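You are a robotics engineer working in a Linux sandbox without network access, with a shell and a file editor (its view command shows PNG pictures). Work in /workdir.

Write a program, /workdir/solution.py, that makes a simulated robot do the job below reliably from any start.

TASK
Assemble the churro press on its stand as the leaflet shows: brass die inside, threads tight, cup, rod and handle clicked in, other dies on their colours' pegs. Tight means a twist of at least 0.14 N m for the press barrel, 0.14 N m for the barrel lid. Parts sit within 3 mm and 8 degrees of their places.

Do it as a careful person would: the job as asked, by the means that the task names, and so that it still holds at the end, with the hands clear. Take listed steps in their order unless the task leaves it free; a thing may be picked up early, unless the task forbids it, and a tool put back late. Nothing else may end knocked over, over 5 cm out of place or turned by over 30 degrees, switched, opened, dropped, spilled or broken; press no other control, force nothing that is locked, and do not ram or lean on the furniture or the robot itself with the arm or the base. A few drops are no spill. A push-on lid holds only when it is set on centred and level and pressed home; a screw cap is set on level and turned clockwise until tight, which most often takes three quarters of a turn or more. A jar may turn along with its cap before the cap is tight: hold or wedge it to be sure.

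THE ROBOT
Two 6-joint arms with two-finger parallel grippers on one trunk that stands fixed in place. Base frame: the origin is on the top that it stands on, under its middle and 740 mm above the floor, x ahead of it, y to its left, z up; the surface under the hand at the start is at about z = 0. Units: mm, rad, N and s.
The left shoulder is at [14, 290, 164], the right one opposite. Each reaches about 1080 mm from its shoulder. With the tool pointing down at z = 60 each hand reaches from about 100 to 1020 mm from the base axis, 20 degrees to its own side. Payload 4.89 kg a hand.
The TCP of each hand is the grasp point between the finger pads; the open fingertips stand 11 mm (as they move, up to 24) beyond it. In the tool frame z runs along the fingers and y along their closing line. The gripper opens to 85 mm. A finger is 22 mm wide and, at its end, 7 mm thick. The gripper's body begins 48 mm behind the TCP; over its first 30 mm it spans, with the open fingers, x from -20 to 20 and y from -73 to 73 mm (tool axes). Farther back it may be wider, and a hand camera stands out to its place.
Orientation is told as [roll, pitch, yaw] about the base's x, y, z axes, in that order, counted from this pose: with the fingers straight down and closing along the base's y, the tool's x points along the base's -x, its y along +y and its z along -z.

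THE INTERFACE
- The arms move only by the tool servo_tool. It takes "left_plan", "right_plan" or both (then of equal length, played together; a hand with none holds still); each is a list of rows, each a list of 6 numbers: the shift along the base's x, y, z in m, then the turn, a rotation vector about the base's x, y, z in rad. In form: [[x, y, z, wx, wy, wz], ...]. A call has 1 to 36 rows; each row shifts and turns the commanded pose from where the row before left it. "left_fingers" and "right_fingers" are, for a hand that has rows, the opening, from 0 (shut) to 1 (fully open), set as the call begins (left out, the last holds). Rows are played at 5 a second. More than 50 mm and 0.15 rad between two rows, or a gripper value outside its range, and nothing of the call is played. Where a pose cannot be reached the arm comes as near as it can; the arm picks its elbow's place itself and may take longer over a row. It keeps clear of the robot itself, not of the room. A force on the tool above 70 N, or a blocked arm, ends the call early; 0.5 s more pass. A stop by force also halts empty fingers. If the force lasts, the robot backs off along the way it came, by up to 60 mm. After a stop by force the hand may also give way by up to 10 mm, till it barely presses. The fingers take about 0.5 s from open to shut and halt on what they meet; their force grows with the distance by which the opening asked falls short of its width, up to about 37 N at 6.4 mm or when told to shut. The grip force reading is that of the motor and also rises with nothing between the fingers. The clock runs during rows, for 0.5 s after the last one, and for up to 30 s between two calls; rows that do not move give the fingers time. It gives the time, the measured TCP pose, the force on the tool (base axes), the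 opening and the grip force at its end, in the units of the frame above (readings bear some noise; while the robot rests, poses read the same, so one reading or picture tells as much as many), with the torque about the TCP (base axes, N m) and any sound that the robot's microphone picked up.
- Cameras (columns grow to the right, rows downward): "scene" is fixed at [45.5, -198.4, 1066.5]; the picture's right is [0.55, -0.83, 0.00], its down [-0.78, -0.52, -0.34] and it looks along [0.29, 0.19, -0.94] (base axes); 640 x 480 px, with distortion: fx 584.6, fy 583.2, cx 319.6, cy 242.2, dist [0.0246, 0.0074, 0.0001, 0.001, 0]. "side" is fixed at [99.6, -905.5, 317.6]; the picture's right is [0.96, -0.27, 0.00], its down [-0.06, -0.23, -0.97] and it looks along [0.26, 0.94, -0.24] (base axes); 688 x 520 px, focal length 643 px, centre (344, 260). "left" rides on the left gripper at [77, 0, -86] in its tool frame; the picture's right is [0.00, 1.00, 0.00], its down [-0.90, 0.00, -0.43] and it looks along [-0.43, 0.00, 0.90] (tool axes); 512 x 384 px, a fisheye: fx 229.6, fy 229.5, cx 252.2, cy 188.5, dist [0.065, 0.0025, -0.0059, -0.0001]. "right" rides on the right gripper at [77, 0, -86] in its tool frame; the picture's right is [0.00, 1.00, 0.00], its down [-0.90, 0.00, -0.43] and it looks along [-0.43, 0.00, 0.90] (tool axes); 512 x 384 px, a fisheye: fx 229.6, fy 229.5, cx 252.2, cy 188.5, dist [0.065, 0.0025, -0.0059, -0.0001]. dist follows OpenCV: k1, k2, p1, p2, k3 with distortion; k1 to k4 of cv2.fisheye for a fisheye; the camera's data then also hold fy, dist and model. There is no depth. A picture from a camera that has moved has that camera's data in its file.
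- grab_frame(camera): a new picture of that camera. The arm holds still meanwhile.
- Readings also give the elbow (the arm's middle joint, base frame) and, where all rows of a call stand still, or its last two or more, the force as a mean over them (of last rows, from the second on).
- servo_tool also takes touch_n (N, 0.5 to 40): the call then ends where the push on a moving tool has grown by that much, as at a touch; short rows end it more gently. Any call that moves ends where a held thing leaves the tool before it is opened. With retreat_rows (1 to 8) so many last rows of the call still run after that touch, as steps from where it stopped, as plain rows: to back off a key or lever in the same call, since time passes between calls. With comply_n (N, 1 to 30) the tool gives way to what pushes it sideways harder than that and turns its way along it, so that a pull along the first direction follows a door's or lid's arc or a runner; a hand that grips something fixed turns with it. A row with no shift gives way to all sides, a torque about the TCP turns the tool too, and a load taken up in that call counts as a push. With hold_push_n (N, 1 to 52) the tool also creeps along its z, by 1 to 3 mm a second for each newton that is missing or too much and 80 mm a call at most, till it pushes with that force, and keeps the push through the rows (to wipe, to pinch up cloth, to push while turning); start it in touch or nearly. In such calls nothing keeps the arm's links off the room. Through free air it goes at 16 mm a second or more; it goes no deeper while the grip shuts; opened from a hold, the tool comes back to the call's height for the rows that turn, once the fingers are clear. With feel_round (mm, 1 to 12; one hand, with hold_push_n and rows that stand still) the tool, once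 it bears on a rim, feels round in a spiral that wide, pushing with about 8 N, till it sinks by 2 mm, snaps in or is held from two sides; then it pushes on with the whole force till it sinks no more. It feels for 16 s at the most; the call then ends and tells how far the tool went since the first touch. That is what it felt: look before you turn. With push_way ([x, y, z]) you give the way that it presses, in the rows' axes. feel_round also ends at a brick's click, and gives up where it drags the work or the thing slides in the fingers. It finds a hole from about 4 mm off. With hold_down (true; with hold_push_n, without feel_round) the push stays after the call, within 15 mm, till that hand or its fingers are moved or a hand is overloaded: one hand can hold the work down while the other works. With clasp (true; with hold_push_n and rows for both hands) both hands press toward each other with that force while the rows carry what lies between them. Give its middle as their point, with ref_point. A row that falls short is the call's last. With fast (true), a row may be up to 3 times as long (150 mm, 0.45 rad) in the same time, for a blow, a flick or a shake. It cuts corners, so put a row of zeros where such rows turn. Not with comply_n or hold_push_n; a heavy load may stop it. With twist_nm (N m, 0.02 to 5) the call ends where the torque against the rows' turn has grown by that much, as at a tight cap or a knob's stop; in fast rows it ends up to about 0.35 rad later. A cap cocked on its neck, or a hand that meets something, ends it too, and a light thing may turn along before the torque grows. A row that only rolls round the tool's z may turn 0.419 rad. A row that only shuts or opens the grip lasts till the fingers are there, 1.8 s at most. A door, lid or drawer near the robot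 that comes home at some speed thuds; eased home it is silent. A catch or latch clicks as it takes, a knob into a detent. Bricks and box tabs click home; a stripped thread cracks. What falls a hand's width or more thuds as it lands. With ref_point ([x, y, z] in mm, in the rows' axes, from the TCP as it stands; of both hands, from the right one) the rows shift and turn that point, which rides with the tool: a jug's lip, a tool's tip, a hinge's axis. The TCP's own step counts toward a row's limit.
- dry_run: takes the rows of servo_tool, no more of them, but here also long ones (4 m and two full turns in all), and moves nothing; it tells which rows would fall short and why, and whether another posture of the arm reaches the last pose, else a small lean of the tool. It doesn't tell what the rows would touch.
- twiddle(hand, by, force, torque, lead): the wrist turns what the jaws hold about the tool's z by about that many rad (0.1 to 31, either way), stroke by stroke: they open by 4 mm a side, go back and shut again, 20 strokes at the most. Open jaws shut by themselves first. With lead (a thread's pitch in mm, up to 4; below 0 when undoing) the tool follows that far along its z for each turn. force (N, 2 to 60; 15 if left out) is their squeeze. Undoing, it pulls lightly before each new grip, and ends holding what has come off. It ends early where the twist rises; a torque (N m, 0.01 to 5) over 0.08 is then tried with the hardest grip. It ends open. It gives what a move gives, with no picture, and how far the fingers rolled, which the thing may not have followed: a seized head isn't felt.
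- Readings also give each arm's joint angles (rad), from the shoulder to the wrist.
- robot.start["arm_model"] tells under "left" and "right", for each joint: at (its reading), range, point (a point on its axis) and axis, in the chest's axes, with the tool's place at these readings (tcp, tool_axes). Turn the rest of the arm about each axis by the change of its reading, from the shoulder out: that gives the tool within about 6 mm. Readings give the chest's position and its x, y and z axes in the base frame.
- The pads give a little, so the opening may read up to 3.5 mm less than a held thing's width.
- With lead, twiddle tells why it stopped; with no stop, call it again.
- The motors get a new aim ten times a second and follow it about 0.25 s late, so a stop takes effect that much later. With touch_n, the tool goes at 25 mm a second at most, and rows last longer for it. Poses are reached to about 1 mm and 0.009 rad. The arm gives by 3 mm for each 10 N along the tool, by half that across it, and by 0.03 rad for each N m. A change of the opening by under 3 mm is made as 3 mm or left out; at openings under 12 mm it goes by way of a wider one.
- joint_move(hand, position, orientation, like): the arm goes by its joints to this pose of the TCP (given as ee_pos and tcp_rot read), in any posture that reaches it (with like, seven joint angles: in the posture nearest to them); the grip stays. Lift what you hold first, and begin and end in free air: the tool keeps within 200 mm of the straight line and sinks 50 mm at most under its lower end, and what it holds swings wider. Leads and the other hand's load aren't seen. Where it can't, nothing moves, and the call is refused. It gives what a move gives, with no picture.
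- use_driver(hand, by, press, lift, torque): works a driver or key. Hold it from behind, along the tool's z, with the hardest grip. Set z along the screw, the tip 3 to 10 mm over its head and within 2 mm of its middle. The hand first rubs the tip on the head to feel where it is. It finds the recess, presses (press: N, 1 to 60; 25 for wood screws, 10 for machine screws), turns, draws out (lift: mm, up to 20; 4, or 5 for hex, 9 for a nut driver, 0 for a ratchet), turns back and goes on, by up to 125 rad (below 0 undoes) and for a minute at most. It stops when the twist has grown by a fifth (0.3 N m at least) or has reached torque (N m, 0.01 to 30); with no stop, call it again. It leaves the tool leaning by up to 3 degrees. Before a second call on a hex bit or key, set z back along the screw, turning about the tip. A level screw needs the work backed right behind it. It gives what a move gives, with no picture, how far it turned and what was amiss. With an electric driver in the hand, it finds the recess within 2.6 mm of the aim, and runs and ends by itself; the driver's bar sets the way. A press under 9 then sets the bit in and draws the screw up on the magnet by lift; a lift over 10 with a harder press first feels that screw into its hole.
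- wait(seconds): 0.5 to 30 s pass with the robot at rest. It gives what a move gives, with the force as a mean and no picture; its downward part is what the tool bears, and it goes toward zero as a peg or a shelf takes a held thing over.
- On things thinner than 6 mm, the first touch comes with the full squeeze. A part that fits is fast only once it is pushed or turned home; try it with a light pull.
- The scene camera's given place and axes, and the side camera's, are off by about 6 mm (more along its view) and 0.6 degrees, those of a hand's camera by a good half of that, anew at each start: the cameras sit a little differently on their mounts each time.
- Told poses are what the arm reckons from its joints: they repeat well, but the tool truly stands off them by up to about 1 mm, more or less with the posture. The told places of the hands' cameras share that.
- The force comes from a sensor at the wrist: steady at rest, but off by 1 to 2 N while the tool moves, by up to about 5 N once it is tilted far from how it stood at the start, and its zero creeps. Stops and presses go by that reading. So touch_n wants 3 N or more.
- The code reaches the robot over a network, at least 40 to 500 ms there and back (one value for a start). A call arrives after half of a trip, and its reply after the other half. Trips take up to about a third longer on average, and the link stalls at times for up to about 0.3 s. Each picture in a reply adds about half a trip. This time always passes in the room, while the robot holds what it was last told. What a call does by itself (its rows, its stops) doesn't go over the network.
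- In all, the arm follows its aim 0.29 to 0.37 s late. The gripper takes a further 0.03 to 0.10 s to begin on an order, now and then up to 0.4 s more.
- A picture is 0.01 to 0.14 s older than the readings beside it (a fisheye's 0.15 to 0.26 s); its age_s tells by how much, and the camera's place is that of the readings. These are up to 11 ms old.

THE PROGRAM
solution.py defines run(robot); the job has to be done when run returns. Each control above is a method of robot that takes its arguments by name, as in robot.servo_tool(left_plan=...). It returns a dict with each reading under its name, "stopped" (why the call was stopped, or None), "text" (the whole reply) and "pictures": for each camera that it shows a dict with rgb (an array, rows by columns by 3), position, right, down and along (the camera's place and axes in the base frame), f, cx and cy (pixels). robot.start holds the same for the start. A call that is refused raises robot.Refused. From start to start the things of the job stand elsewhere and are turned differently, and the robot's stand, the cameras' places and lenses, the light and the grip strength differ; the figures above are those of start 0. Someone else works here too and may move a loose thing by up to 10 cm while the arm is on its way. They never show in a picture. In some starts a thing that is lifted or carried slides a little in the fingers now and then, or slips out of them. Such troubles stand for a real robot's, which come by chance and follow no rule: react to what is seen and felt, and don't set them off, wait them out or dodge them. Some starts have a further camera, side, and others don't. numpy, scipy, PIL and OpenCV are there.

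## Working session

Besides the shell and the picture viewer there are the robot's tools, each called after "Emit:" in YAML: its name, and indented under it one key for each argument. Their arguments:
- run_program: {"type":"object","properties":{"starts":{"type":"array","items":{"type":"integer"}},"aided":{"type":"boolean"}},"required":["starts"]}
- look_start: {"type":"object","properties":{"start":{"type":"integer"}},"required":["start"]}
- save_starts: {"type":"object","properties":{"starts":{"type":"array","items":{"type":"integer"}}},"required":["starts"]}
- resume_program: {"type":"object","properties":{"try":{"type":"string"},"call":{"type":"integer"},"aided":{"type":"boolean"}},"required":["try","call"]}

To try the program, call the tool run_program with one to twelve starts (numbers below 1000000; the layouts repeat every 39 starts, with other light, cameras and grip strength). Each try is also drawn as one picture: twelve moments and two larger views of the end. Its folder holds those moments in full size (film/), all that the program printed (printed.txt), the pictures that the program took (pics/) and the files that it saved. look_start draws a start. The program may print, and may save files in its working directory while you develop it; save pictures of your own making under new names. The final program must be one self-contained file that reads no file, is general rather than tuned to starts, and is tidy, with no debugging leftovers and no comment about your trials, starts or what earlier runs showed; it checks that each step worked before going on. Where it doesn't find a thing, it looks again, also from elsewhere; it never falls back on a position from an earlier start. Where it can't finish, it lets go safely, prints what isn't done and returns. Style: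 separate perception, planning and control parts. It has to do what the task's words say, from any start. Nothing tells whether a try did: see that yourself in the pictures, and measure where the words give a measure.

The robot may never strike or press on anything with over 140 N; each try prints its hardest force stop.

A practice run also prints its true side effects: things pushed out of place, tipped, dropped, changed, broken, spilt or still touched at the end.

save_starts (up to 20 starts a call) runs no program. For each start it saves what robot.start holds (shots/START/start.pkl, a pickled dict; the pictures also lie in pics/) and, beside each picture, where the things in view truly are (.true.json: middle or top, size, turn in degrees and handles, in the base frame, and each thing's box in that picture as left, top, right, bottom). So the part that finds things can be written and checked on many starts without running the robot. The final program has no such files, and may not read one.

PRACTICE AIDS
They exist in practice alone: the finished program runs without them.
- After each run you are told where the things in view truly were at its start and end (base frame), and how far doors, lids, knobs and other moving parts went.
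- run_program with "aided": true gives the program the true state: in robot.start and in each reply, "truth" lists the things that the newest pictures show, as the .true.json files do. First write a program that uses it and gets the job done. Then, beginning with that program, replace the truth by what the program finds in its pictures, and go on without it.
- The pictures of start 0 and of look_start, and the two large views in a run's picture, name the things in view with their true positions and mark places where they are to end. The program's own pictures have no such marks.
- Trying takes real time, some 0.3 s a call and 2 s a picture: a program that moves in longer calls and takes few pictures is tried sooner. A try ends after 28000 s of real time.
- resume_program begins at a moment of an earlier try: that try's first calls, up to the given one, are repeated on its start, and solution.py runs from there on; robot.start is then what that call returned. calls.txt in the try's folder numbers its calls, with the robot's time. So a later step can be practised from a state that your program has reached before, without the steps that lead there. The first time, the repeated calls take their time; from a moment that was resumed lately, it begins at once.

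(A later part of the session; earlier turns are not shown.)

```bash
cd /workdir; cat src/d_detect.py
```

```text
class Scene:
    """Where the things are, as last seen."""

    def __init__(self):
        self.stand, self.boards, self.fixtures, self.clutter = None, [], [(MAST, pose())], []
        self.loose, self.mounted, self.beyond, self.holders = {}, {}, None, []
        self.tumbled, self.ratings, self.hints, self.fallen, self.origins, self.witnesses = set(), {}, {}, {}, {}, []
        self.doubted = {part: [] for part in PARTS}

    def take(self, part):
        """Takes note that a loose part is in a hand now."""
        self.origins.setdefault(part, self.loose.pop(part))
        self.fallen.pop(part, None)
        self.doubted[part], self.witnesses = [], []

    def press(self):
        """The stand with what is mounted on it, as one shape in the stand's frame."""
        return Shape(*STAND.prisms, *(p.moved(foot) for part, foot in self.mounted.items() for p in part.shape.prisms))

    def solids(self, without=None):
        """The known bodies that stand up from the table and the boards."""
        bodies = [(part.shape, frame) for part, frame in self.loose.items() if part is not without]
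        if self.stand is not None and without is not STAND:
            bodies.append((STAND, self.stand))
            bodies += [(part.shape, self.stand @ pose(foot)) for part, foot in self.mounted.items() if part is not without]
        return bodies + self.fixtures

    def obstacles(self, without=None):
        missing = [(part.shape, frame) for part, frame in self.fallen.items() if part not in self.loose]
        return self.solids(without) + missing + self.clutter + self.holders + [(BOARD, frame) for frame in self.boards]

    def plates(self):
        """The flat things that a part may lie on."""
        return [(BOARD.prisms[0], frame) for frame in self.boards] + [(STAND.prisms[0], self.stand)]

    def ground(self, points, inset=0.0):
        """The height of the table, board or slab under each point."""
        under = np.asarray(points) * (1, 1, 0) + 4 * Z
        return np.max([(plate.distance(apply(invert(frame), under)) < -inset) * plate.top for plate, frame in self.plates()], axis=0)

    def clearance(self, part, frame):
        """How high the lowest point of a part is over the ground."""
        skin = apply(frame, part.skin)
        return (skin[..., 2] - self.ground(skin)).min(axis=-1)


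class Chart:
    """A patch of the table at one height, as the views show it from above."""

    CELL = 4.0

    def __init__(self, views, height, centre=(350, 0), half=(430, 700), obstacles=()):
        self.views, self.origin = views, np.subtract(centre[:2], half)
        cells = np.moveaxis(np.indices((2 * np.array(half) / self.CELL).astype(int)), 0, -1)
        self.points = np.dstack([self.origin + self.CELL * cells, np.full(cells.shape[:2], height)])
        self.weights = [view.sees(self.points.reshape(-1, 3), obstacles, margin=3).reshape(cells.shape[:2])
                        * unit(view.eye - self.points)[..., 2] ** 4 for view in views]
        self.tones = [view.tones_at(self.points) for view in views]

    def mean(self, layers):
        return np.multiply(self.weights, layers).sum(axis=0) / (np.sum(self.weights, axis=0) + 0.02)

    def colour(self, *names):
        return self.mean([np.max([likeness(tones, name) for name in names], axis=0) for tones in self.tones])

    @cached_property
    def novelty(self):
        return self.mean([view.novelty(self.points) for view in self.views])

    @cached_property
    def edges(self):
        """The edges as complex numbers, whose angle is twice that of their normals."""
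        layers = []
        for view in self.views:
            pixels = view.project(self.points)
            along_x = unit(np.gradient(pixels, axis=0)) @ (1, 1j)
            layers.append(view.sample(pixels, view.steps) @ (1, -1j, 0) * along_x ** 2)
        return self.mean(layers)

    def covered(self, bodies, margin=3):
        """The cells at which one of the bodies stands."""
        return gaps(self.points[:, :, None] * (1, 1, 0) + [2 * Z, 14 * Z], 0.0, bodies)[..., 1:].min(axis=-1) < margin

    def places(self, measure, size, yaws, count, rounded=False):
        """The places (score, x, y, yaw) of a rectangle or a disc that a measure rates highest, best first."""
        reach = int(norm(size) / 2 / self.CELL) + 4
        offsets = grid(reach * self.CELL, self.CELL).reshape(2 * reach + 1, -1, 3)
        figure = Prism(np.divide(size, 2), size[0] / 2 if rounded else 4, -1e3, 1e3)
        scores = [measure(figure.distance(local), local[..., 1]) for local in (offsets @ turn(Z * yaw) for yaw in yaws)]
        best, which = np.max(scores, axis=0), np.argmax(scores, axis=0)
        peaks = np.argwhere((best == ndimage.maximum_filter(best, int(min(size) / self.CELL) | 5)) & (best > 0.02))
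        return sorted(((best[i, j], *self.points[i, j, :2], yaws[which[i, j]]) for i, j in peaks), reverse=True)[:count]

    def patches(self, evidence, *search):
        """The places where the figure holds more evidence than its rim."""
        def measure(beyond, _):
            inside, grown = (np.clip(0.5 - (beyond - rim) / self.CELL, 0, 1) for rim in (0, 12))
            return correlate(evidence, inside / inside.sum() - (grown - inside) / (grown - inside).sum())

        return self.places(measure, *search)

    def outlines(self, evidence, *search):
        """The places where the figure holds evidence and has edges along both its sides."""
        def measure(beyond, across):
            normals = unit(np.dstack(np.gradient(beyond))) @ (1, 1j)
            halves = [np.exp(-(beyond / 3) ** 2) * (side * across > 0) for side in (-1, 1)]
            kernels = [half / half.sum() * normals ** 2 for half in halves]
            sides = [correlate(self.edges.real, k.real) + correlate(self.edges.imag, k.imag) for k in kernels]
            return np.minimum(*sides) * correlate(evidence, (beyond < 0) / (beyond < 0).sum())

        return self.places(measure, *search)


def correlate(layer, kernel):
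    return cv2.filter2D(layer.astype(np.float32), -1, kernel.astype(np.float32), borderType=cv2.BORDER_CONSTANT)


class Area:
    """Cells of a chart, as a body of one height."""

    def __init__(self, chart, cells, height):
        self.origin, self.height = chart.origin, height
        self.field = ndimage.distance_transform_edt(~cells) * Chart.CELL if cells.any() else np.full(cells.shape, 1e3)
        self.low, self.high = chart.points[0, 0] * (1, 1, 0), np.append(chart.points[-1, -1, :2], height)

    def distance(self, points):
        cells = np.moveaxis((points[..., :2] - self.origin) / Chart.CELL, -1, 0)
        side = ndimage.map_coordinates(self.field, cells, order=1, mode="nearest")
        return np.hypot(side, np.maximum(points[..., 2] - self.height, 0))


def edge_evidence(views, shape, frame, obstacles=(), offsets=np.zeros((1, 3)), spacing=4.0):
    """For each offset of the shape and each point of its edges, how clearly the views show an edge there."""
    evidence = [np.zeros((len(offsets), 0))]
    for view in views:
        points, _, normals = visible_edges(view, shape, frame, obstacles, spacing)
        if len(points):
            steps = view.sample(view.project(apply(frame, points) + offsets[:, None]), view.steps)
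            evidence.append(steps[..., 0] * (normals[:, 0] ** 2 - normals[:, 1] ** 2) + steps[..., 1] * 2 * normals.prod(axis=1))
    return np.maximum(np.hstack(evidence), -0.2)


def edge_agreement(views, shape, frame, obstacles=(), offsets=np.zeros((1, 3))):
    """For each offset of the shape, the share of its edges that the views bear out."""
    evidence = edge_evidence(views, shape, frame, obstacles, offsets)
    return evidence.sum(axis=1) / (evidence.shape[1] + 10)


def colour_agreement(views, points, colour, obstacles=()):
    shares = [likeness(view.tones_at(points), colour)[view.sees(points, obstacles)] for view in views]
    return np.concatenate(shares).sum() / (sum(map(len, shares)) + 1)


def stray_edges(views, part, frame, obstacles=()):
    """The share of a part's plain faces on which the views show edges."""
    strengths = [np.zeros(5)]
    for view in views:
        core, edges = apply(frame, part.core), visible_edges(view, part.shape, frame, spacing=1.5)[1]
        pixels = view.project(core[view.sees(core, obstacles)])
        if len(pixels) and len(edges):
            strengths.append(view.sample(pixels, view.steps)[cdist(pixels, edges).min(axis=1) > 2.5, 2])
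    return np.concatenate(strengths).mean()


def grid(reach, step):
    """Level offsets within a square."""
    line = np.arange(-reach, reach + 0.01, step)
    return np.array([(x, y, 0) for x in line for y in line])


def nearest_views(views, point, count, obstacles=()):
    showing = [view for view in views if view.sees(np.array([point]), obstacles)[0]]
    return sorted(showing, key=lambda view: norm(view.eye - point))[:count]


def nearby(bodies, point, reach=220):
    return [(shape, frame) for shape, frame in bodies if shape.distance(apply(invert(frame), point)) < reach]


def level_fit(views, shape, frame, reaches, obstacles=(), spread=(4, 4, 0.05)):
    return Fit(views, shape, lambda x: shifted(turned(frame, shape, turn(Z * x[2])), (x[0], x[1], 0)), spread, reaches, obstacles)


def find_stand(views, scene, **patch):
    """The stand's pose, by its white slab and its coloured pegs, or None."""
    chart, press, best = Chart(views, SLAB_TOP, **patch), scene.press(), (0.25, None)
    for _, x, y, yaw in chart.patches(chart.colour("white"), (205, 135), np.arange(0, np.pi, 0.06), 3):
        near = nearest_views(views, (x, y, SLAB_TOP), 4)
        fit = level_fit(near, press, pose((x, y, 0), turn(Z * yaw)), (8, 5, 3, 2))
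        for frame in (fit.pose, fit.pose @ spin(np.pi)) if near else ():
            pegs = [colour_agreement(near, apply(frame, grid(3, 3) + (*centre, 30)), name) for name, centre in PEGS.items()]
            best = max(best, (fit.support * (0.5 + np.mean(pegs)), frame), key=lambda pair: pair[0])
    return best[1]


def calibrate(views, told, stand):
    """A camera's true pose on its tool and the stand's pose, from its views of the stand and of the open fingers."""
    def by_stand(first, frame, play, reaches):
        def mount(x):
            return pose(pivot + x[4:7], turn(x[7:])) @ pose(-pivot) @ first

        fit = Fit(views, STAND, lambda x: shifted(frame @ spin(x[3]), x[:3]), [5, 5, 2, 0.05, *[play] * 3, *[0.01] * 3],
                  reaches, mount=mount)
        return mount(fit.x), fit.pose

    strips = finger_strips()
    pivot = strips.starts.mean(axis=0)
    rough, stand = by_stand(told, stand, 4, (10, 7, 5, 3, 2))
    fit = Fit([view.of_hand() for view in views], strips, lambda x: pose(), (2, 2, 2), (5, 3, 2, 1.5, 1.5),
              mount=lambda x: shifted(rough, x))
    return by_stand(shifted(rough, fit.x), stand, 0.01, (3, 2, 1.5, 1.5)) if fit.support > 0.4 else (rough, stand)


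def find_leaflet(views, chart):
    """The bodies of the leaflet, which stands behind the work with its lower edge towards the robot."""
    best = (0.1, None)
    offsets = np.array([(x, y, 0) for x in range(-12, 13, 3) for y in range(-90, 91, 3)], float)
    paper = chart.colour("white", "steel") * (chart.points[..., 0] > 400) * (np.abs(chart.points[..., 1]) < 400)
    for _, x, y, yaw in chart.patches(paper, (32, 420), np.arange(-0.3, 0.31, 0.02), 6):
        frame = pose((x, y, 0), turn(Z * yaw)) @ pose(-16 * X)
        agreement = edge_agreement(views, LEAFLET_FACE, frame @ LEAFLET_SLOPE, offsets=offsets)
        best = max(best, (agreement.max(), shifted(frame, offsets[agreement.argmax()])), key=lambda pair: pair[0])
    return [] if best[1] is None else [(LEAFLET, best[1]), (LEAFLET_FACE, best[1] @ LEAFLET_SLOPE)]


def find_table(chart):
    """The cells of the chart that lie on the table top."""
    wooden = ndimage.binary_opening(chart.colour("wood") > 0.5, np.ones((5, 5)))
    labels = ndimage.label(wooden)[0]
    cells = np.argwhere(labels == np.bincount(labels[wooden], minlength=1).argmax())
    corners = cv2.boxPoints(cv2.minAreaRect(cells[:, ::-1].astype(np.float32)))
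    return cv2.fillConvexPoly(np.zeros(wooden.shape, np.uint8), np.rint(corners).astype(np.int32), 1) > 0


def find_boards(views, chart):
    boards = []
    for score, x, y, yaw in chart.patches(chart.colour("board") - chart.colour("wood"), (235, 290), np.arange(0, np.pi, 0.04), 2):
        fit = level_fit(nearest_views(views, (x, y, 0), 4), BOARD, pose((x, y, 0), turn(Z * yaw)), (8, 5, 3, 2))
        if score > 0.5 and fit.support > 0.3:
            boards.append(fit.pose)
    return boards


def find_clutter(chart, scene, table):
    """What is big, and neither table, board, stand nor leaflet."""
    unknown = (chart.colour("wood", "board") < 0.4) & (chart.points[..., 0] > 250)
    for shape, frame in [(BOARD, frame) for frame in scene.boards] + scene.solids():
        unknown &= shape.distance(apply(invert(frame), chart.points)) > 8
    filled = ndimage.binary_fill_holes(ndimage.binary_closing(ndimage.binary_opening(unknown & table), iterations=2))
    return Area(chart, ndimage.binary_dilation(ndimage.binary_opening(filled, np.ones((21, 21))), iterations=3), 115)


def find_furnishings(views, scene):
    """Enters the table, the leaflet, the boards and the clutter in the scene."""
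    chart = Chart(views, 0)
    table = find_table(chart)
    scene.beyond = Area(chart, ~table, 20)
    scene.fixtures = [(MAST, pose()), *find_leaflet(views, chart)]
    scene.boards = find_boards(views, chart)
    scene.clutter = [(find_clutter(chart, scene, table), pose())]


def resting_ways(part, tumbled):
    """The rotations in which a part is laid out, and those in which it may land if it has tumbled."""
    upright, inverted = np.eye(3), turn(X * np.pi)
    lying = [turn(Y * np.pi / 2), turn(-Y * np.pi / 2)]
    if not tumbled:
        return {ROD: [], BARREL: [upright, *lying]}.get(part, [upright])
    if part.reversible or part is ROD:
        return [upright, lying[0]]
    return [upright, *lying, inverted, *([turn(X * np.pi / 2), turn(-X * np.pi / 2)] if part.oblong else [])]


def dropped(scene, part, frame, tilts=((0, 0, 0),)):
    """The pose in which a part lies lowest on the ground there, after one of the tilts."""
    frames = turned(frame, part.shape, Rotation.from_rotvec(tilts).as_matrix())
    falls = scene.clearance(part, frames)
    return shifted(frames[falls.argmax()], -Z * falls.max())


def laid_down(scene, part, middle, rotation):
    """Poses in which a part may rest there: flat, or tipped over the edge of a plate."""
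    flat = dropped(scene, part, pose(middle, rotation) @ pose(-part.shape.middle))
    if np.ptp(scene.ground(apply(flat, part.skin))) == 0:
        return [flat]
    around = unit(np.array([heading(angle) for angle in np.arange(0, 6.28, 0.2)]))
    uphill = unit(sum(scene.ground(middle + radius * around) @ around for radius in (8, 16, 24, 40)))
    tipped = dropped(scene, part, flat, np.arange(0.05, 0.7, 0.05)[:, None] * np.cross(uphill, Z))
    return [flat, tipped, shifted(flat, -Z * apply(flat, part.skin)[:, 2].min())]


def rating(views, part, frame, obstacles):
    """How well the views bear out a part's edges and colour at this pose, from 0 to 1."""
    colour = colour_agreement(views, apply(frame, part.core), part.colour, obstacles)
    plain = 1 if part is ROD else 1 - stray_edges(views, part, frame, obstacles)   # the rod has a streak of gloss
    return edge_agreement(views, part.shape, frame, obstacles)[0] * min(1.0, 0.2 + 1.3 * colour) * min(1.0, 0.3 + plain)


def free_fit(views, part, frame, obstacles, reaches=(4, 3, 2, 1.5)):
    centred = frame @ pose(part.shape.middle)
    spread = (3, 3, 3, 0.1, 0.1, 0.1 if part.oblong or part.order else 1e-4)
    return Fit(views, part.shape, lambda x: centred @ pose(x[:3], turn(x[3:])) @ pose(-part.shape.middle),
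               spread, reaches, obstacles).pose


def sweep(views, scene, part, frame, obstacles):
    """Tries a tumbled part in many turns around a pose, then in smaller ones around the best, and gives the best."""
    random, best, offsets = np.random.default_rng(0), (-1, frame), grid(7.5, 1.5)
    half = part.shape.high - part.shape.middle
    spread = 12 / np.maximum(np.roll(half, 1), np.roll(half, 2))
    perched = scene.clearance(part, frame) > 8   # on the press
    for scale, count in ((0, 1), (1.3, 70), (0.5, 25), (0.2, 12)):
        start = best[1]
        for tilt in random.normal(0, scale * spread, (count, 3)) @ start[:3, :3].T:
            if perched:
                trial = shifted(turned(start, part.shape, turn(tilt / 2)), Z * random.normal(0, 5 * scale))
            else:
                trial = dropped(scene, part, start, [tilt])
            agreement = edge_agreement(views, part.shape, trial, obstacles, offsets)
            best = max(best, (agreement.max(), shifted(trial, offsets[agreement.argmax()])), key=lambda pair: pair[0])
    return best[1]


def right_way_round(views, frame):
    """The rod's pose, or its pose end for end if the collar stands out from the shaft at the other end."""
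    def prominence(frame):
        ridges = 0
        for view in views:
            across = unit(np.cross(frame[:3, 2], view.eye - frame[:3, 3]))
            axis = apply(frame, np.arange(4.0, 24)[:, None] * Z)
            for side in (-1, 1):
                shades = view.sample(view.project(axis + side * np.arange(6.0, 10)[:, None, None] * across))
                steps = [np.linalg.norm(shades[:, 4:-4] - other, axis=-1) for other in (shades[:, :-8], shades[:, 8:])]
                ridges = ridges + ndimage.maximum_filter1d(np.sqrt(np.minimum(*steps)).max(axis=0), 3)
        return ridges.max()

    return max(frame, frame @ pose(Z * ROD.shape.height, turn(X * np.pi)), key=prominence)


def refine(views, scene, part, frame, obstacles):
    """Fitted poses of a part, each with a weight: resting on the ground as it is bound to, and left free."""
    tumbled = part in scene.tumbled
    free = free_fit(views, part, sweep(views, scene, part, frame, obstacles) if tumbled else frame, obstacles)
    skin, middle = apply(free, part.skin), apply(free, part.shape.middle)
    standing, uneven = abs(free[2, 2]) > 0.8, np.ptp(scene.ground(skin)) > 0
    if standing:
        level = turned(free, part.shape, swing(free[:3, 2], Z * np.sign(free[2, 2])))
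        level = shifted(level, Z * (scene.ground(middle) - apply(level, part.skin)[:, 2].min()))
        level = level_fit(views, part.shape, level, (3, 2, 1.5), obstacles, (2, 2, 0.03 if part.oblong else 1e-4)).pose
        yield 0.75 if scene.ground(apply(level, part.skin), inset=3).max() > scene.ground(middle) else 1.0, level
    elif part is ROD:
        free = right_way_round(views, free)
        lying = dropped(scene, part, free, np.arange(-0.15, 0.15, 0.01)[:, None] * np.cross(free[:3, 2], Z))
        yield 1.0, level_fit(views, part.shape, lying, (3, 2, 1.5), obstacles, (2, 2, 0.03)).pose
    if abs(scene.clearance(part, free)) > 4:
        if tumbled:
            yield 0.75, free
    elif tumbled or uneven or part is ROD or not standing:
        yield 0.92 if standing and tumbled and uneven else 0.85 if standing or part is ROD else 1.0, free


def guesses(chart, scene, part):
    """Rough poses of a part, where the chart shows a patch or an outline of its colour and size."""
    tumbled = part in scene.tumbled
    taken = [body for body in scene.solids(without=part) if not (tumbled and body[0] is STAND)]
    colour = chart.colour(part.colour) * (0.2 + 0.8 * chart.novelty if tumbled else 1)
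    colour[chart.covered([*taken, (scene.beyond, pose())]) | chart.covered(scene.fixtures, 16)] = 0
    colour[chart.covered(scene.clutter, 14)] *= 0.5 if tumbled else 0
    for way in resting_ways(part, tumbled):
        size = np.maximum(np.ptp(part.skin @ way.T, axis=0)[:2], 14)
        rounded = abs(way[2, 2]) > 0.9 and not part.oblong
        search = size, [0.0] if rounded else np.arange(0, np.pi, np.pi / 32), 4, rounded
        for _, x, y, yaw in chart.patches(colour * (1 - chart.colour("board")), *search) + chart.outlines(colour, *search):
            yield from laid_down(scene, part, np.array([x, y, 20.0]), turn(Z * yaw) @ way)
    yield from (places[part] for places in (scene.hints, scene.origins, scene.fallen) if part in places)
    if part is ROD:
        yield from (board @ half @ pose(HOLDER_PLACE) for board in scene.boards for half in turns(2))


def sightings(views, chart, scene, part):
    """Fitted poses of a loose part, as (rating, pose)."""
    def merit(frame, near, obstacles):
        doubted = any(norm(frame[:3, 3] - place) < 30 for place in scene.doubted[part])
        doubted |= difference(frame, scene.fallen[part])[0] > 300 if part in scene.fallen else frame[0, 3] > WORK_DEPTH
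        strayed = part in scene.tumbled and not (part in scene.origins and difference(frame, scene.origins[part])[0] < 20)
        witnesses = nearest_views(scene.witnesses, frame[:3, 3], 3, scene.fixtures) if strayed else []
        novelty = np.mean([view.novelty(apply(frame, part.core)) for view in witnesses] or 1)
        return rating(near, part, frame, obstacles) * (0.6 if doubted else 1) * min(1.0, 0.4 + 0.8 * novelty)

    rough, offsets = [], grid(8, 2)
    for frame in guesses(chart, scene, part):
        middle = apply(frame, part.shape.middle)
        obstacles = nearby(scene.solids(without=part), middle)
        near = nearest_views(views, middle, 3, scene.fixtures)
        if near:
            frame = shifted(frame, offsets[np.argmax(edge_agreement(near, part.shape, frame, obstacles, offsets))])
            rough.append((merit(frame, near, obstacles), frame, near, obstacles))
    rough.sort(key=lambda guess: -guess[0])
    rough = [guess for k, guess in enumerate(rough) if not any(is_near(guess[1], other[1], 3, 0.05) for other in rough[:k])]
    return [(weight * merit(fitted, near, obstacles), fitted)
            for first, frame, near, obstacles in rough[:5] if first > 0.5 * rough[0][0]
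            for weight, fitted in refine(near, scene, part, frame, obstacles)]


def find_parts(views, scene, parts, least=0.22, **patch):
    """Enters in the scene those of the parts that the views show, the clearest first."""
    chart = Chart(views, 19, obstacles=scene.fixtures, **patch)
    scene.hints = {part: scene.loose.pop(part) for part in parts if part in scene.loose}
    for level in (0.45, least):
        found = [(*sighting, part) for part in parts if part not in scene.loose
                 for sighting in sightings(views, chart, scene, part)]
        for score, frame, part in sorted(found, key=lambda sighting: -sighting[0]):
            if score > level and part not in scene.loose and gaps(apply(frame, part.core), 0.0, scene.solids())[1:].min() > -1.5:
                scene.loose[part] = frame
                scene.ratings[part] = score
                if part is ROD and frame[2, 2] > 0.9:
                    scene.holders = [(HOLDER, frame)]


def find_foot(views, held):
    """By how much the cup's square foot is turned from the pose held in the tool frame; its corners peep out."""
    foot, flange = Shape(CUP.shape.prisms[0]), Shape(tube(28, 0, 12.5, 22))
    angles = np.radians(np.arange(-45, 45, 1.5))
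    evidence = [sum((edge_evidence([view], foot, view.tool @ held @ spin(angle), [(flange, view.tool @ held)], spacing=1.0) - 0.15).sum()
                    for view in views) for angle in angles]
    return angles[np.argmax(ndimage.gaussian_filter1d(evidence, 1, mode="wrap") - 4 * np.abs(angles))]


def find_held(view, part, expected):
    """The pose of a held part: as expected, unless the view shows that it slid or turned between the pads."""
    def moved(frame, x):
        return view.tool @ pose((x[0], 0, x[1]), turn(Y * x[2])) @ invert(view.tool) @ frame

    def fitted(frame):
        return Fit([view], part.shape, lambda x: moved(frame, x), (1.5, 1.5, 0.06), (3, 2, 1.5)).pose

    def merit(frame):
        support = Fit([view], part.shape, lambda x: frame, (1,), (1.5,)).support
        plain = min(1.0, 1.2 - stray_edges([view], part, frame))
        shift, angle = difference(expected, frame)
        return (support + edge_agreement([view], part.shape, frame)[0]) / 2 * plain - 0.003 * shift - 0.3 * angle

    offsets = grid(15, 1.5)[:, [0, 2, 1]] @ view.tool[:3, :3].T
    rough = []
    for tilt in np.arange(-0.6, 0.61, 0.04 if part.shape.height > 50 or part.oblong else 0.1):
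        frame = moved(expected, (0, 0, tilt))
        agreement = edge_agreement([view], part.shape, frame, offsets=offsets)
        agreement -= 0.004 * np.linalg.norm(offsets, axis=1) + 0.3 * abs(tilt)
        rough.append((agreement.max(), shifted(frame, offsets[agreement.argmax()])))
    rough.sort(key=lambda guess: -guess[0])
    frame = max(map(fitted, [expected, *(guess[1] for guess in rough[:4])]), key=merit)
    skin = apply(expected, part.skin)
    aside = np.linalg.norm(np.cross(apply(frame, part.skin) - skin, unit(skin - view.eye)), axis=1).mean()
    return frame if aside > 1.7 and merit(frame) > merit(expected) + 0.06 else expected
```

```bash
cd /workdir; cat src/e_planning.py
```

```text
# ============================================================================
# Planning
# ============================================================================

FAR = 30.0            # gaps are not told apart beyond this
LEAST_GAP = 1.2       # between the fingers and anything that they are not to touch
GROUND_COMFORT = 3.5  # fingertips need come no nearer to what a part stands on
ROUTE_GAP = 16.0      # kept while travelling
EXIT_GAP = 5.0        # kept on the way out of a narrow place
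FLOOR = 70.0          # the hand and its load travel higher than this
APPROACH = 60.0       # length of the straight way to a grasp
HOVER = 14.0          # of a part over the press, before it is lowered


def gaps(points, radii, bodies):
    """For each set of balls its least distance from the table and from each body."""
    radii = np.broadcast_to(radii, points.shape[:-1])
    columns = [np.minimum((points[..., 2] - radii).min(axis=-1), FAR)]
    reach = radii[..., None] + FAR
    for shape, frame in bodies:
        local = apply(invert(frame), points)
        near = np.all(np.abs(local - (shape.low + shape.high) / 2) < (shape.high - shape.low) / 2 + reach, axis=-1)
        gap = np.full(near.shape, FAR)
        gap[near] = shape.distance(local[near]) - radii[near]
        columns.append(np.minimum(gap.min(axis=-1), FAR))
    return np.stack(columns, axis=-1)


def crowding(gap, comfort, least=LEAST_GAP):
    """A cost that grows as gaps fall under comfort, and is infinite under least."""
    return np.where(gap.min(axis=-1) < least, np.inf, (np.maximum(1 - gap / comfort, 0) ** 2).sum(axis=-1))


class Posture:
    """The elbow-up posture of an arm for a stack of tool poses."""

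    UPPER_ARM, FOREARM, WRIST, HAND, OFFSET, ROLL_LIMIT = 425.0, 392.0, 100.0, 242.0, 134.0, 2.95

    def __init__(self, base, tools):
        along = tools[..., :3, 2]
        self.base, self.tools = base, tools
        self.hub = tools[..., :3, 3] - self.HAND * along
        inward = -np.sign(base[1]) * self.OFFSET
        flat = self.hub - base
        span = np.hypot(flat[..., 0], flat[..., 1])
        swivel = np.arctan2(flat[..., 1], flat[..., 0]) - np.arcsin(np.clip(inward / span, -1, 1))
        out = np.stack([np.cos(swivel), np.sin(swivel), 0 * swivel], axis=-1)
        across = np.cross(Z, out)
        self.link = unit(np.cross(along, across))
        self.sideways = inward * across
        self.knuckle = self.hub - self.WRIST * self.link - self.sideways
        forward, up = ((self.knuckle - base) * out).sum(axis=-1), self.knuckle[..., 2] - base[2]
        stretch = (forward ** 2 + up ** 2 - self.UPPER_ARM ** 2 - self.FOREARM ** 2) / (2 * self.UPPER_ARM * self.FOREARM)
        bend = np.arccos(np.clip(stretch, -1, 1))
        lift = np.arctan2(forward, up) - np.arctan2(self.FOREARM * np.sin(bend), self.UPPER_ARM + self.FOREARM * np.cos(bend))
        self.elbow = base + self.UPPER_ARM * (np.sin(lift)[..., None] * out + np.cos(lift)[..., None] * Z)
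        camera = tools[..., :3, 0]
        self.roll = np.arctan2((np.cross(self.link, camera) * along).sum(axis=-1), -(self.link * camera).sum(axis=-1))
        # Each margin is 0 at the edge of what the arm can do, and 1 where it is at ease.
        self.ease = np.min([(span - 200) / 80, (forward - 90) / 80, (2.76 - bend) / 0.2, (bend - 0.35) / 0.6,
                            (0.93 - np.abs((along * across).sum(axis=-1))) / 0.2, (self.link * out).sum(axis=-1) / 0.2,
                            (self.ROLL_LIMIT - np.abs(self.roll)) / 0.25], axis=0)

    def wrist_spheres(self):
        centres = [self.knuckle + self.sideways * t for t in (-0.1, 0.45, 1)]
        centres += [self.knuckle + (self.elbow - self.knuckle) * t for t in (0.2, 0.4, 0.6)]
        return np.stack(centres, axis=-2), np.array([60, 52, 60, 50, 50, 50.0])

    def shoulder_spheres(self):
        foot = np.broadcast_to(self.base, self.hub.shape)
        centres = [foot - Z * 110, foot, foot + self.sideways * 0.55]
        centres += [foot + self.sideways + (self.elbow - foot) * t for t in np.linspace(0, 1, 8)]
        return np.stack(centres, axis=-2), np.array([85, 75, 68, 72, 62, 55, 55, 55, 55, 60, 65.0])

    def spheres(self, opening, load=np.zeros((0, 3))):
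        """The balls of hand, wrist and forearm, and the points of a load given in the tool frame."""
        hand, hand_radii = hand_spheres(opening)
        wrist, wrist_radii = self.wrist_spheres()
        centres = np.concatenate([apply(self.tools, np.vstack([load, hand])), wrist], axis=-2)
        return centres, np.concatenate([np.zeros(len(load)), hand_radii, wrist_radii])

    def strain(self):
        """A cost for postures near the arm's limits or near its own shoulder; infinite beyond them."""
        hand = apply(self.tools, [(0, 0, 0), (0, 0, -75), (82, 0, -98), (0, 0, -160), (0, 0, -245)])
        shoulder, radii = self.shoulder_spheres()
        apart = np.linalg.norm(hand[..., None, :] - shoulder[..., None, :, :], axis=-1) - radii
        ease = np.minimum(self.ease, ((apart.min(axis=-1) - (45, 65, 36, 45, 55)).min(axis=-1) - 15) / 40)
        return np.where(ease > 0, np.maximum(1 - ease, 0) ** 2, np.inf)


def lean(tools):
    """The angle of the fingers from straight down."""
    return np.arccos(np.clip(-tools[..., 2, 2], -1, 1))


def line(base, start, goal):
    """Tool poses on a straight line, with the wrist rolling the way that its limits allow."""
    ends = Posture(base, np.stack([start, goal]))
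    tilt = turn_vector(swing(start[:3, 2], goal[:3, 2]))
    size = max(norm(goal[:3, 3] - start[:3, 3]) / 10, (norm(tilt) + abs(ends.roll[1] - ends.roll[0])) / 0.06)
    share = np.linspace(0, 1, int(size) + 2)[:, None]
    tools = pose(start[:3, 3] + share * (goal[:3, 3] - start[:3, 3]),
                 Rotation.from_rotvec(share * tilt).as_matrix() @ start[:3, :3])
    roll = ends.roll[0] + share * (ends.roll[1] - ends.roll[0])
    return tools @ pose(rotation=Rotation.from_rotvec((Posture(base, tools).roll[:, None] - roll) * Z).as_matrix())


class Router:
    """Finds free ways between two tool poses.

    A long way leaves each end by an exit, and crosses in the open between the two.
    Near an end the gaps may be about as narrow as they are there.
    """

    def __init__(self, base, start, goal, opening, load, bodies):
        self.base, self.opening, self.load, self.bodies = base, opening, load, bodies
        self.ends, self.care, self.random = np.stack([start, goal]), 1.0, np.random.default_rng(0)
        end_gaps, end_ease, _ = self.survey(self.ends)
        self.narrow = np.minimum(end_gaps - 1, np.maximum(end_gaps / 2, EXIT_GAP))
        self.least_ease = min(end_ease.min(), 0) - 0.3

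    def survey(self, tools):
        """The gaps, the ease and the height over the table at each pose."""
        posture = Posture(self.base, tools)
        centres, radii = posture.spheres(self.opening, self.load)
        return gaps(centres, radii, self.bodies), posture.ease, (centres[..., 2] - radii).min(axis=-1)

    def legs(self, corners):
        return [line(self.base, a, b) for a, b in zip(corners, corners[1:]) if not np.allclose(a, b)]

    def is_free(self, *corners):
        tools = np.concatenate([corners, *self.legs(corners)])
        gap, ease, _ = self.survey(tools)
        away = np.linalg.norm((tools[:, None] - self.ends) * (100, 100, 100, 1), axis=(2, 3))
        wanted = (self.narrow + 0.08 * self.care ** 2 * away[..., None]).min(axis=1)
        return np.all(gap >= np.minimum(wanted, self.care * ROUTE_GAP)) and ease.min() > self.least_ease

    def extend(self, ways, way, corner):
        """Adds to the ways (length, height, corners) one that goes on from way to corner, if that is free."""
        length, _, corners = way
        free = self.is_free(corners[-1], corner)
        if free:
            shift, angle = difference(corners[-1], corner)
            ways.append((length + shift + 100 * angle, self.survey(corner[None])[2][0], [*corners, corner]))
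        return free

    def exits(self, end):
        """The ways up from an end, straight or first back along the fingers."""
        ways = [(0.0, self.survey(end[None])[2][0], [end])]
        for back in (60, 130) if lean(end) > 0.1 else ():
            self.extend(ways, ways[0], backed(end, back))
        for way in list(ways):
            for rise in np.arange(45, 430 - way[2][-1][2, 3], 45):
                if not self.extend(ways, way, shifted(way[2][-1], Z * rise)):
                    break
        return ways

    def branch(self, ways):
        way = ways[self.random.integers(len(ways))]
        last, step = way[2][-1], self.random.normal(0, 70, 3)
        step[2] = abs(step[2]) if last[2, 3] < 380 else -abs(step[2]) / 2
        size = self.random.uniform(0.3, 1)
        self.extend(ways, way, pose(last[:3, 3] + size * step, turn(self.random.normal(0, 0.25 * size, 3)) @ last[:3, :3]))

    def routes(self):
        """Lists of straight legs from start to goal: plain ones first, then winding and narrower ones."""
        start, goal = self.ends
        if norm(goal[:2, 3] - start[:2, 3]) < 100 and self.is_free(start, goal):
            yield self.legs(self.ends)
        trees, cruise = [self.exits(start), self.exits(goal)], FLOOR if len(self.load) else 2 * FLOOR
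        for self.care in (1.0, 1.0, 1.0, 0.8, 0.6, 0.5, 0.4):
            gates = [[(length + 1.5 * max(cruise - height, 0), corners) for length, height, corners in tree if height > FLOOR]
                     for tree in trees]
            pairs = [(a + b + norm(out[-1] - back[-1]), out, back) for (a, out), (b, back) in itertools.product(*gates)]
            pairs.sort(key=lambda pair: pair[0])
            for _, out, back in pairs[:30] + pairs[30::max(len(pairs) // 50, 1)]:
                if self.is_free(out[-1], back[-1]):
                    yield self.legs([*out, *back[::-1]])
            for tree in trees * 40:
                self.branch(tree)


def turns(count):
    return np.stack([spin(2 * np.pi * k / count) for k in range(count)])


def standing_cost(arm, steps, bodies, comfort, least=LEAST_GAP):
    """The cost, for each candidate, of having the hand at all the (tools, opening) steps."""
    base, bodies = arm.base, [*bodies, arm.other.body(arm.other.home)]
    comfort = np.array([GROUND_COMFORT] + [GROUND_COMFORT if shape in (BOARD, STAND) else comfort for shape, _ in bodies])
    cost = (lean(steps[0][0]) / 0.5) ** 2
    cost += (np.linalg.norm(steps[0][0][:, :2, 3] - base[:2], axis=1) / 800) ** 6
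    cost += (np.maximum(-np.sign(base[1]) * steps[0][0][:, 1, 3], 0) / 300) ** 4
    for tools, opening in steps:
        cost += Posture(base, tools).strain() / len(steps)
    for tools, opening in steps:
        alive = np.isfinite(cost)
        if alive.any():
            gap = gaps(*Posture(base, tools[alive]).spheres(opening), bodies)
            cost[alive] += 3 * crowding(gap, comfort, least) / len(steps)
    return cost


def stands_free(scene, arm, tool):
    return np.isfinite(standing_cost(arm, [(tool[None], FULL_OPENING)], scene.obstacles(), FAR, ROUTE_GAP)[0])


def backed(tools, distance):
    return tools @ pose((0, 0, -distance))


class Grasp:
    """A way to hold a part: the tool's pose in the part's frame, and the width held."""

    def __init__(self, tool, width, cost=0.0):
        self.tool, self.width, self.cost = tool, width, cost
        self.approach_opening = min(width + 16, FULL_OPENING)
        self.release_opening = width + 9

    def load(self, part):
        """The part's outline in the tool frame."""
        return apply(invert(self.tool), part.skin)

    def pick_cost(self, arm, tools, bodies):
        steps = [(tools, self.width + 3), (tools, self.approach_opening), (shifted(tools, Z * 30), self.width + 3)]
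        steps += [(backed(tools, share * APPROACH), self.approach_opening) for share in (0.2, 0.5, 1)]
        return standing_cost(arm, steps, bodies, comfort=10)

    def place_cost(self, arm, tools, rise, bodies, least=LEAST_GAP):
        steps = [(tools, self.width)] + [(backed(tools, back), self.release_opening) for back in (0, 30, APPROACH)]
        steps += [(shifted(tools, Z * share * rise), self.width) for share in (0.3, 0.65, 1)]
        steps += [(backed(shifted(tools, Z * rise), back), self.width) for back in (30, APPROACH)]
        return standing_cost(arm, steps, bodies, 10, least)


@cache
def grasps(part):
    """All grasps that close across one of the part's bands, along its y; the square handle also along its z."""
    found = []
    for width, bottom, top in part.bands:
        wall = np.arange(bottom + 0.25, top, 0.5)[:, None] * Z
        tip, (centres, radii) = tip_reach(width), hand_spheres(width + 3)
        long = top - bottom > 40
        anchors = np.linspace(bottom + 20, top - 12, 6) if long else (top - 3, (top + bottom) / 2)
        depths = (-3, 1.5, 12, 20) if long else (1.5, 4, 6.5, 9, 12)
        for pitch, anchor, depth in itertools.product(np.radians(np.arange(-180, 180, 10)), anchors,
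                                                      (12, 20) if long and width > 20 else depths):
            tool = pose(Z * anchor, tool_rotation(0, pitch)) @ pose(Z * (depth - tip))
            local = apply(invert(tool), wall)
            touching = (np.abs(local[:, 0]) < 9.5) & (local[:, 2] < tip) & (local[:, 2] > tip - 36)
            if touching.sum() >= 10 and (part.shape.distance(apply(tool, centres)) - radii).min() > LEAST_GAP:
                contact = touching.sum() / min(len(wall), 44)
                off_centre = abs(local[touching, 0].mean()) / 9
                hides_foot = part is CUP and 0.05 < pitch < 1.5
                found.append(Grasp(tool, width, 5 * max(1 - contact, 0) ** 2 + off_centre ** 2 + 3 * hides_foot))
    rolled = turned(pose(), part.shape, turn(X * np.pi / 2))
    return found + [Grasp(rolled @ grasp.tool, part.shape.height, grasp.cost) for grasp in found if part.oblong]


class Goal:
    """Where a part is to be set down, from how high above, and how many turns of it are alike."""

    def __init__(self, frame, rise, order=0, is_seat=False):
        self.frame, self.rise, self.order, self.is_seat = frame, rise, order, is_seat


def seat_goal(scene, part):
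    frame = scene.stand @ pose((*part.seat[:2], part.rest))
    return Goal(frame, part.entry + HOVER - part.rest, part.order, is_seat=True)


def plan_picks(scene, arms, part, goal):
    """The cheapest (arm, grasp) pairs that take a loose part to its goal, best first."""
    start = scene.loose[part]
    count = goal.order * int(np.ceil(24 / goal.order)) if goal.order else 24
    spins = turns(count)
    usable = np.abs(spins[:, 0, 1]) < 1e-6 if part.oblong else np.ones(count, bool)
    around_start, around_goal = scene.obstacles(), scene.obstacles(without=part)
    sag = max(np.hypot(*start[:2, 2]), np.hypot(*goal.frame[:2, 2]))

    def fixed_cost(grasp):
        return grasp.cost + sag * ((apply(grasp.tool, Z * 10)[2] - part.shape.middle[2]) / 40) ** 2

    def bound(grasp):
        leans = np.array([lean(frame @ spins @ grasp.tool).min() for frame in (start, goal.frame)])
        return fixed_cost(grasp) + ((leans / 0.5) ** 2).sum() if leans.max() < 1.15 else np.inf

    options = []
    for least, grasp in sorted(((bound(g), g) for g in grasps(part)), key=lambda pair: pair[0]):
        if not np.isfinite(least) or (len(options) >= 12 and least > min(o[0] for o in options)):
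            break
        held = spins @ grasp.tool
        for arm in arms:
            placing = grasp.place_cost(arm, goal.frame @ held, goal.rise, around_goal)
            alike = goal.order or count
            placing = np.tile(placing.reshape(alike, -1).min(axis=0), alike)
            chosen = np.flatnonzero(usable & np.isfinite(placing))
            if len(chosen):
                picks = start @ held[chosen]
                cost = fixed_cost(grasp) + placing[chosen] + grasp.pick_cost(arm, picks, around_start)
                cost += arm.travel_cost(picks)
                options += [(c, arm, Grasp(held[k], grasp.width)) for c, k in zip(cost, chosen) if np.isfinite(c)]
    return [option[1:] for option in sorted(options, key=lambda option: option[0])]


def can_carry(scene, arm, part, grasp, goal):
    """Is there a way for the part, once it is lifted in this grasp, to its goal?"""
    lifted, bodies = shifted(scene.loose[part] @ grasp.tool, Z * 30), [*scene.obstacles(without=part), arm.other.body(arm.other.home)]
    overs = [shifted(frame @ grasp.tool, Z * goal.rise) for frame in plan_places(scene, arm, grasp, goal, part)[:2]]
    routers = (Router(arm.base, lifted, over, grasp.width, grasp.load(part), bodies) for over in overs)
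    return any(next(router.routes(), None) is not None for router in routers)


def plan_places(scene, arm, grasp, goal, part):
    """The poses of the held part at its goal that the hand can give it, best first."""
    frames = goal.frame @ turns(goal.order or 24)
    tools = frames @ grasp.tool
    cost = grasp.place_cost(arm, tools, goal.rise, scene.obstacles(without=part), LEAST_GAP / 4) + arm.travel_cost(tools)
    return [frames[k] for k in np.argsort(cost) if np.isfinite(cost[k])]


def free_spots(scene, part, near):
    """Level places on the table or a board with room all round, best first."""
    spots = grid(400, 20) + (340, 0, 0)
    spots = spots[np.abs(spots[:, 0] - 340) < 150]
    radius = norm(part.shape.high - part.shape.low) / 2
    rim = spots[:, None] + radius * np.array([heading(angle) for angle in np.arange(0, 6.28, 0.4)])
    spots[:, 2] = scene.ground(spots)
    bodies = [*scene.solids(without=part), *scene.clutter, *scene.holders, (scene.beyond, pose())]
    room = np.min([shape.distance(apply(invert(frame), spots + 10 * Z)) for shape, frame in bodies], axis=0) - radius
    merit = np.minimum(room, 70) - 0.06 * np.linalg.norm(spots - near, axis=1) - 0.15 * np.abs(spots[:, 0] - 380)
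    merit[(room < 10) | (np.ptp(scene.ground(rim), axis=1) > 0)] = -np.inf
    chosen = []
    for k in np.argsort(-merit)[:np.isfinite(merit).sum()]:
        if all(norm(spots[k] - other) > 90 for other in chosen):
            chosen.append(spots[k])
    return chosen


def resting_goals(scene, part, near, spots=3):
    """Goals for putting a part down in the meantime: upright ones first, then those with its axis level."""
    lying = [turn(Z * yaw) @ turn(Y * np.pi / 2) for yaw in np.arange(0, 6.28, np.pi / 4)]
    for ways in ([np.eye(3)] if part is not ROD else [], lying):
        for spot, way in itertools.product(free_spots(scene, part, near)[:spots], ways):
            frame = pose(spot, way) @ pose(-part.shape.middle)
            frame = shifted(frame, Z * (spot[2] - apply(frame, part.skin)[:, 2].min()))
            yield Goal(frame, 25, 2 if part.oblong and way[2, 2] < 0.5 else 0)


def plan_fetch(scene, arms, part):
    """A goal and the picks for it: the part's seat, or else a rest from which it gets there."""
    seat, start = seat_goal(scene, part), scene.loose[part]
    picks = plan_picks(scene, arms, part, seat)
    if picks or not plan_picks(scene, arms, part, Goal(start, 25)):
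        return seat, picks
    trial = copy.copy(scene)
    for goal in resting_goals(scene, part, start[:3, 3]):
        trial.loose = {**scene.loose, part: goal.frame}
        picks = plan_picks(scene, arms, part, goal)
        if picks and plan_picks(trial, arms, part, seat):
            return goal, picks
    return seat, []


def plan_screwing(scene, arms, part):
    """For each arm that can: (stroke, arm, tool), the angle of a stroke and the pose at which it begins."""
    width, bottom, top = part.bands[0]
    height = part.seat[2] + max(top - 26, bottom + 3) + tip_reach(width)
    tool, options = scene.stand @ pose(Z * height, TOOL_DOWN), []
    for arm in arms:
        rolls = np.arange(2.7, -2.71, -0.1)
        tools = np.stack([tool @ spin(Posture(arm.base, tool).roll - roll) for roll in rolls])
        steps = [(tools, width), (tools, width + 10), (backed(tools, APPROACH), width + 10)]
        cost = standing_cost(arm, steps, scene.obstacles(without=part), comfort=10, least=4)
        runs, count = ndimage.label(np.isfinite(cost))
        if count:
            run = np.flatnonzero(runs == np.bincount(runs[runs > 0]).argmax())
            options.append((0.1 * (len(run) - 1), cost[run].mean(), arm, shifted(tools[run[0]], Z * (part.rest - part.seat[2]))))
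    return [(stroke, arm, tool) for stroke, cost, arm, tool in sorted(options, key=lambda o: o[1] - o[0]) if stroke > 0.5]


def plan_pressing(scene, arms, point, opening):
    """The (arm, tool) pairs that set the fingertips straight down on a point, best first."""
    tools = pose(point + Z * tip_reach(opening), TOOL_DOWN) @ turns(24)
    options = []
    for arm in arms:
        cost = standing_cost(arm, [(backed(tools, 3), opening)], scene.obstacles(), comfort=10) + arm.travel_cost(tools)
        options += [(c, arm, tool) for c, tool in zip(cost, tools) if np.isfinite(c)]
    return [option[1:] for option in sorted(options, key=lambda option: option[0])]


def search_pattern(count, pitch=2.0):
    """Level offsets in the tool's x and y, nearest first; the fingers leave more doubt along x."""
    spots = np.array([(i + j % 2 / 2, j * np.sqrt(0.75)) for i in range(-6, 7) for j in range(-5, 6)]) * pitch
    return spots[np.argsort(np.hypot(spots[:, 0] / 1.4, spots[:, 1]), kind="stable")][1:count + 1]


def plan_views(scene, arm, thing, shape, frame, earlier):
    """Tool poses that show a thing well, and from another side than the earlier views; best first."""
    target = apply(frame, shape.middle)
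    distance = 75 + 0.3 * norm(shape.high - shape.low)
    choices = list(itertools.product(np.radians(np.arange(0, 360, 22.5)), (0.5, 0.25, 0, -0.25), (0, 45, 100)))
    tools = np.stack([pose(target, tool_rotation(yaw, pitch)) @ pose((-15, 0, -distance - extra))
                      for yaw, pitch, extra in choices])
    cost = standing_cost(arm, [(tools, FULL_OPENING)], scene.obstacles(), comfort=FAR, least=ROUTE_GAP)
    cost += np.array([extra / 50 for _, _, extra in choices]) + arm.travel_cost(tools)
    eyes = apply(tools, CAMERA_PLACE[None])[:, 0]
    for view in earlier:
        apart = np.arccos(np.clip(unit(eyes - target) @ unit(view.eye - target), -1, 1))
        cost += 6 * np.maximum(1 - apart / 0.8, 0) ** 2
    sight = target + np.linspace(0.08, 0.9, 20)[:, None] * (eyes - target)[:, None]
    cost += 3 * (gaps(sight, 0.0, scene.solids(without=thing))[:, 1:].min(axis=1) < 12)
    return [tools[k] for k in np.argsort(cost) if np.isfinite(cost[k])]
```

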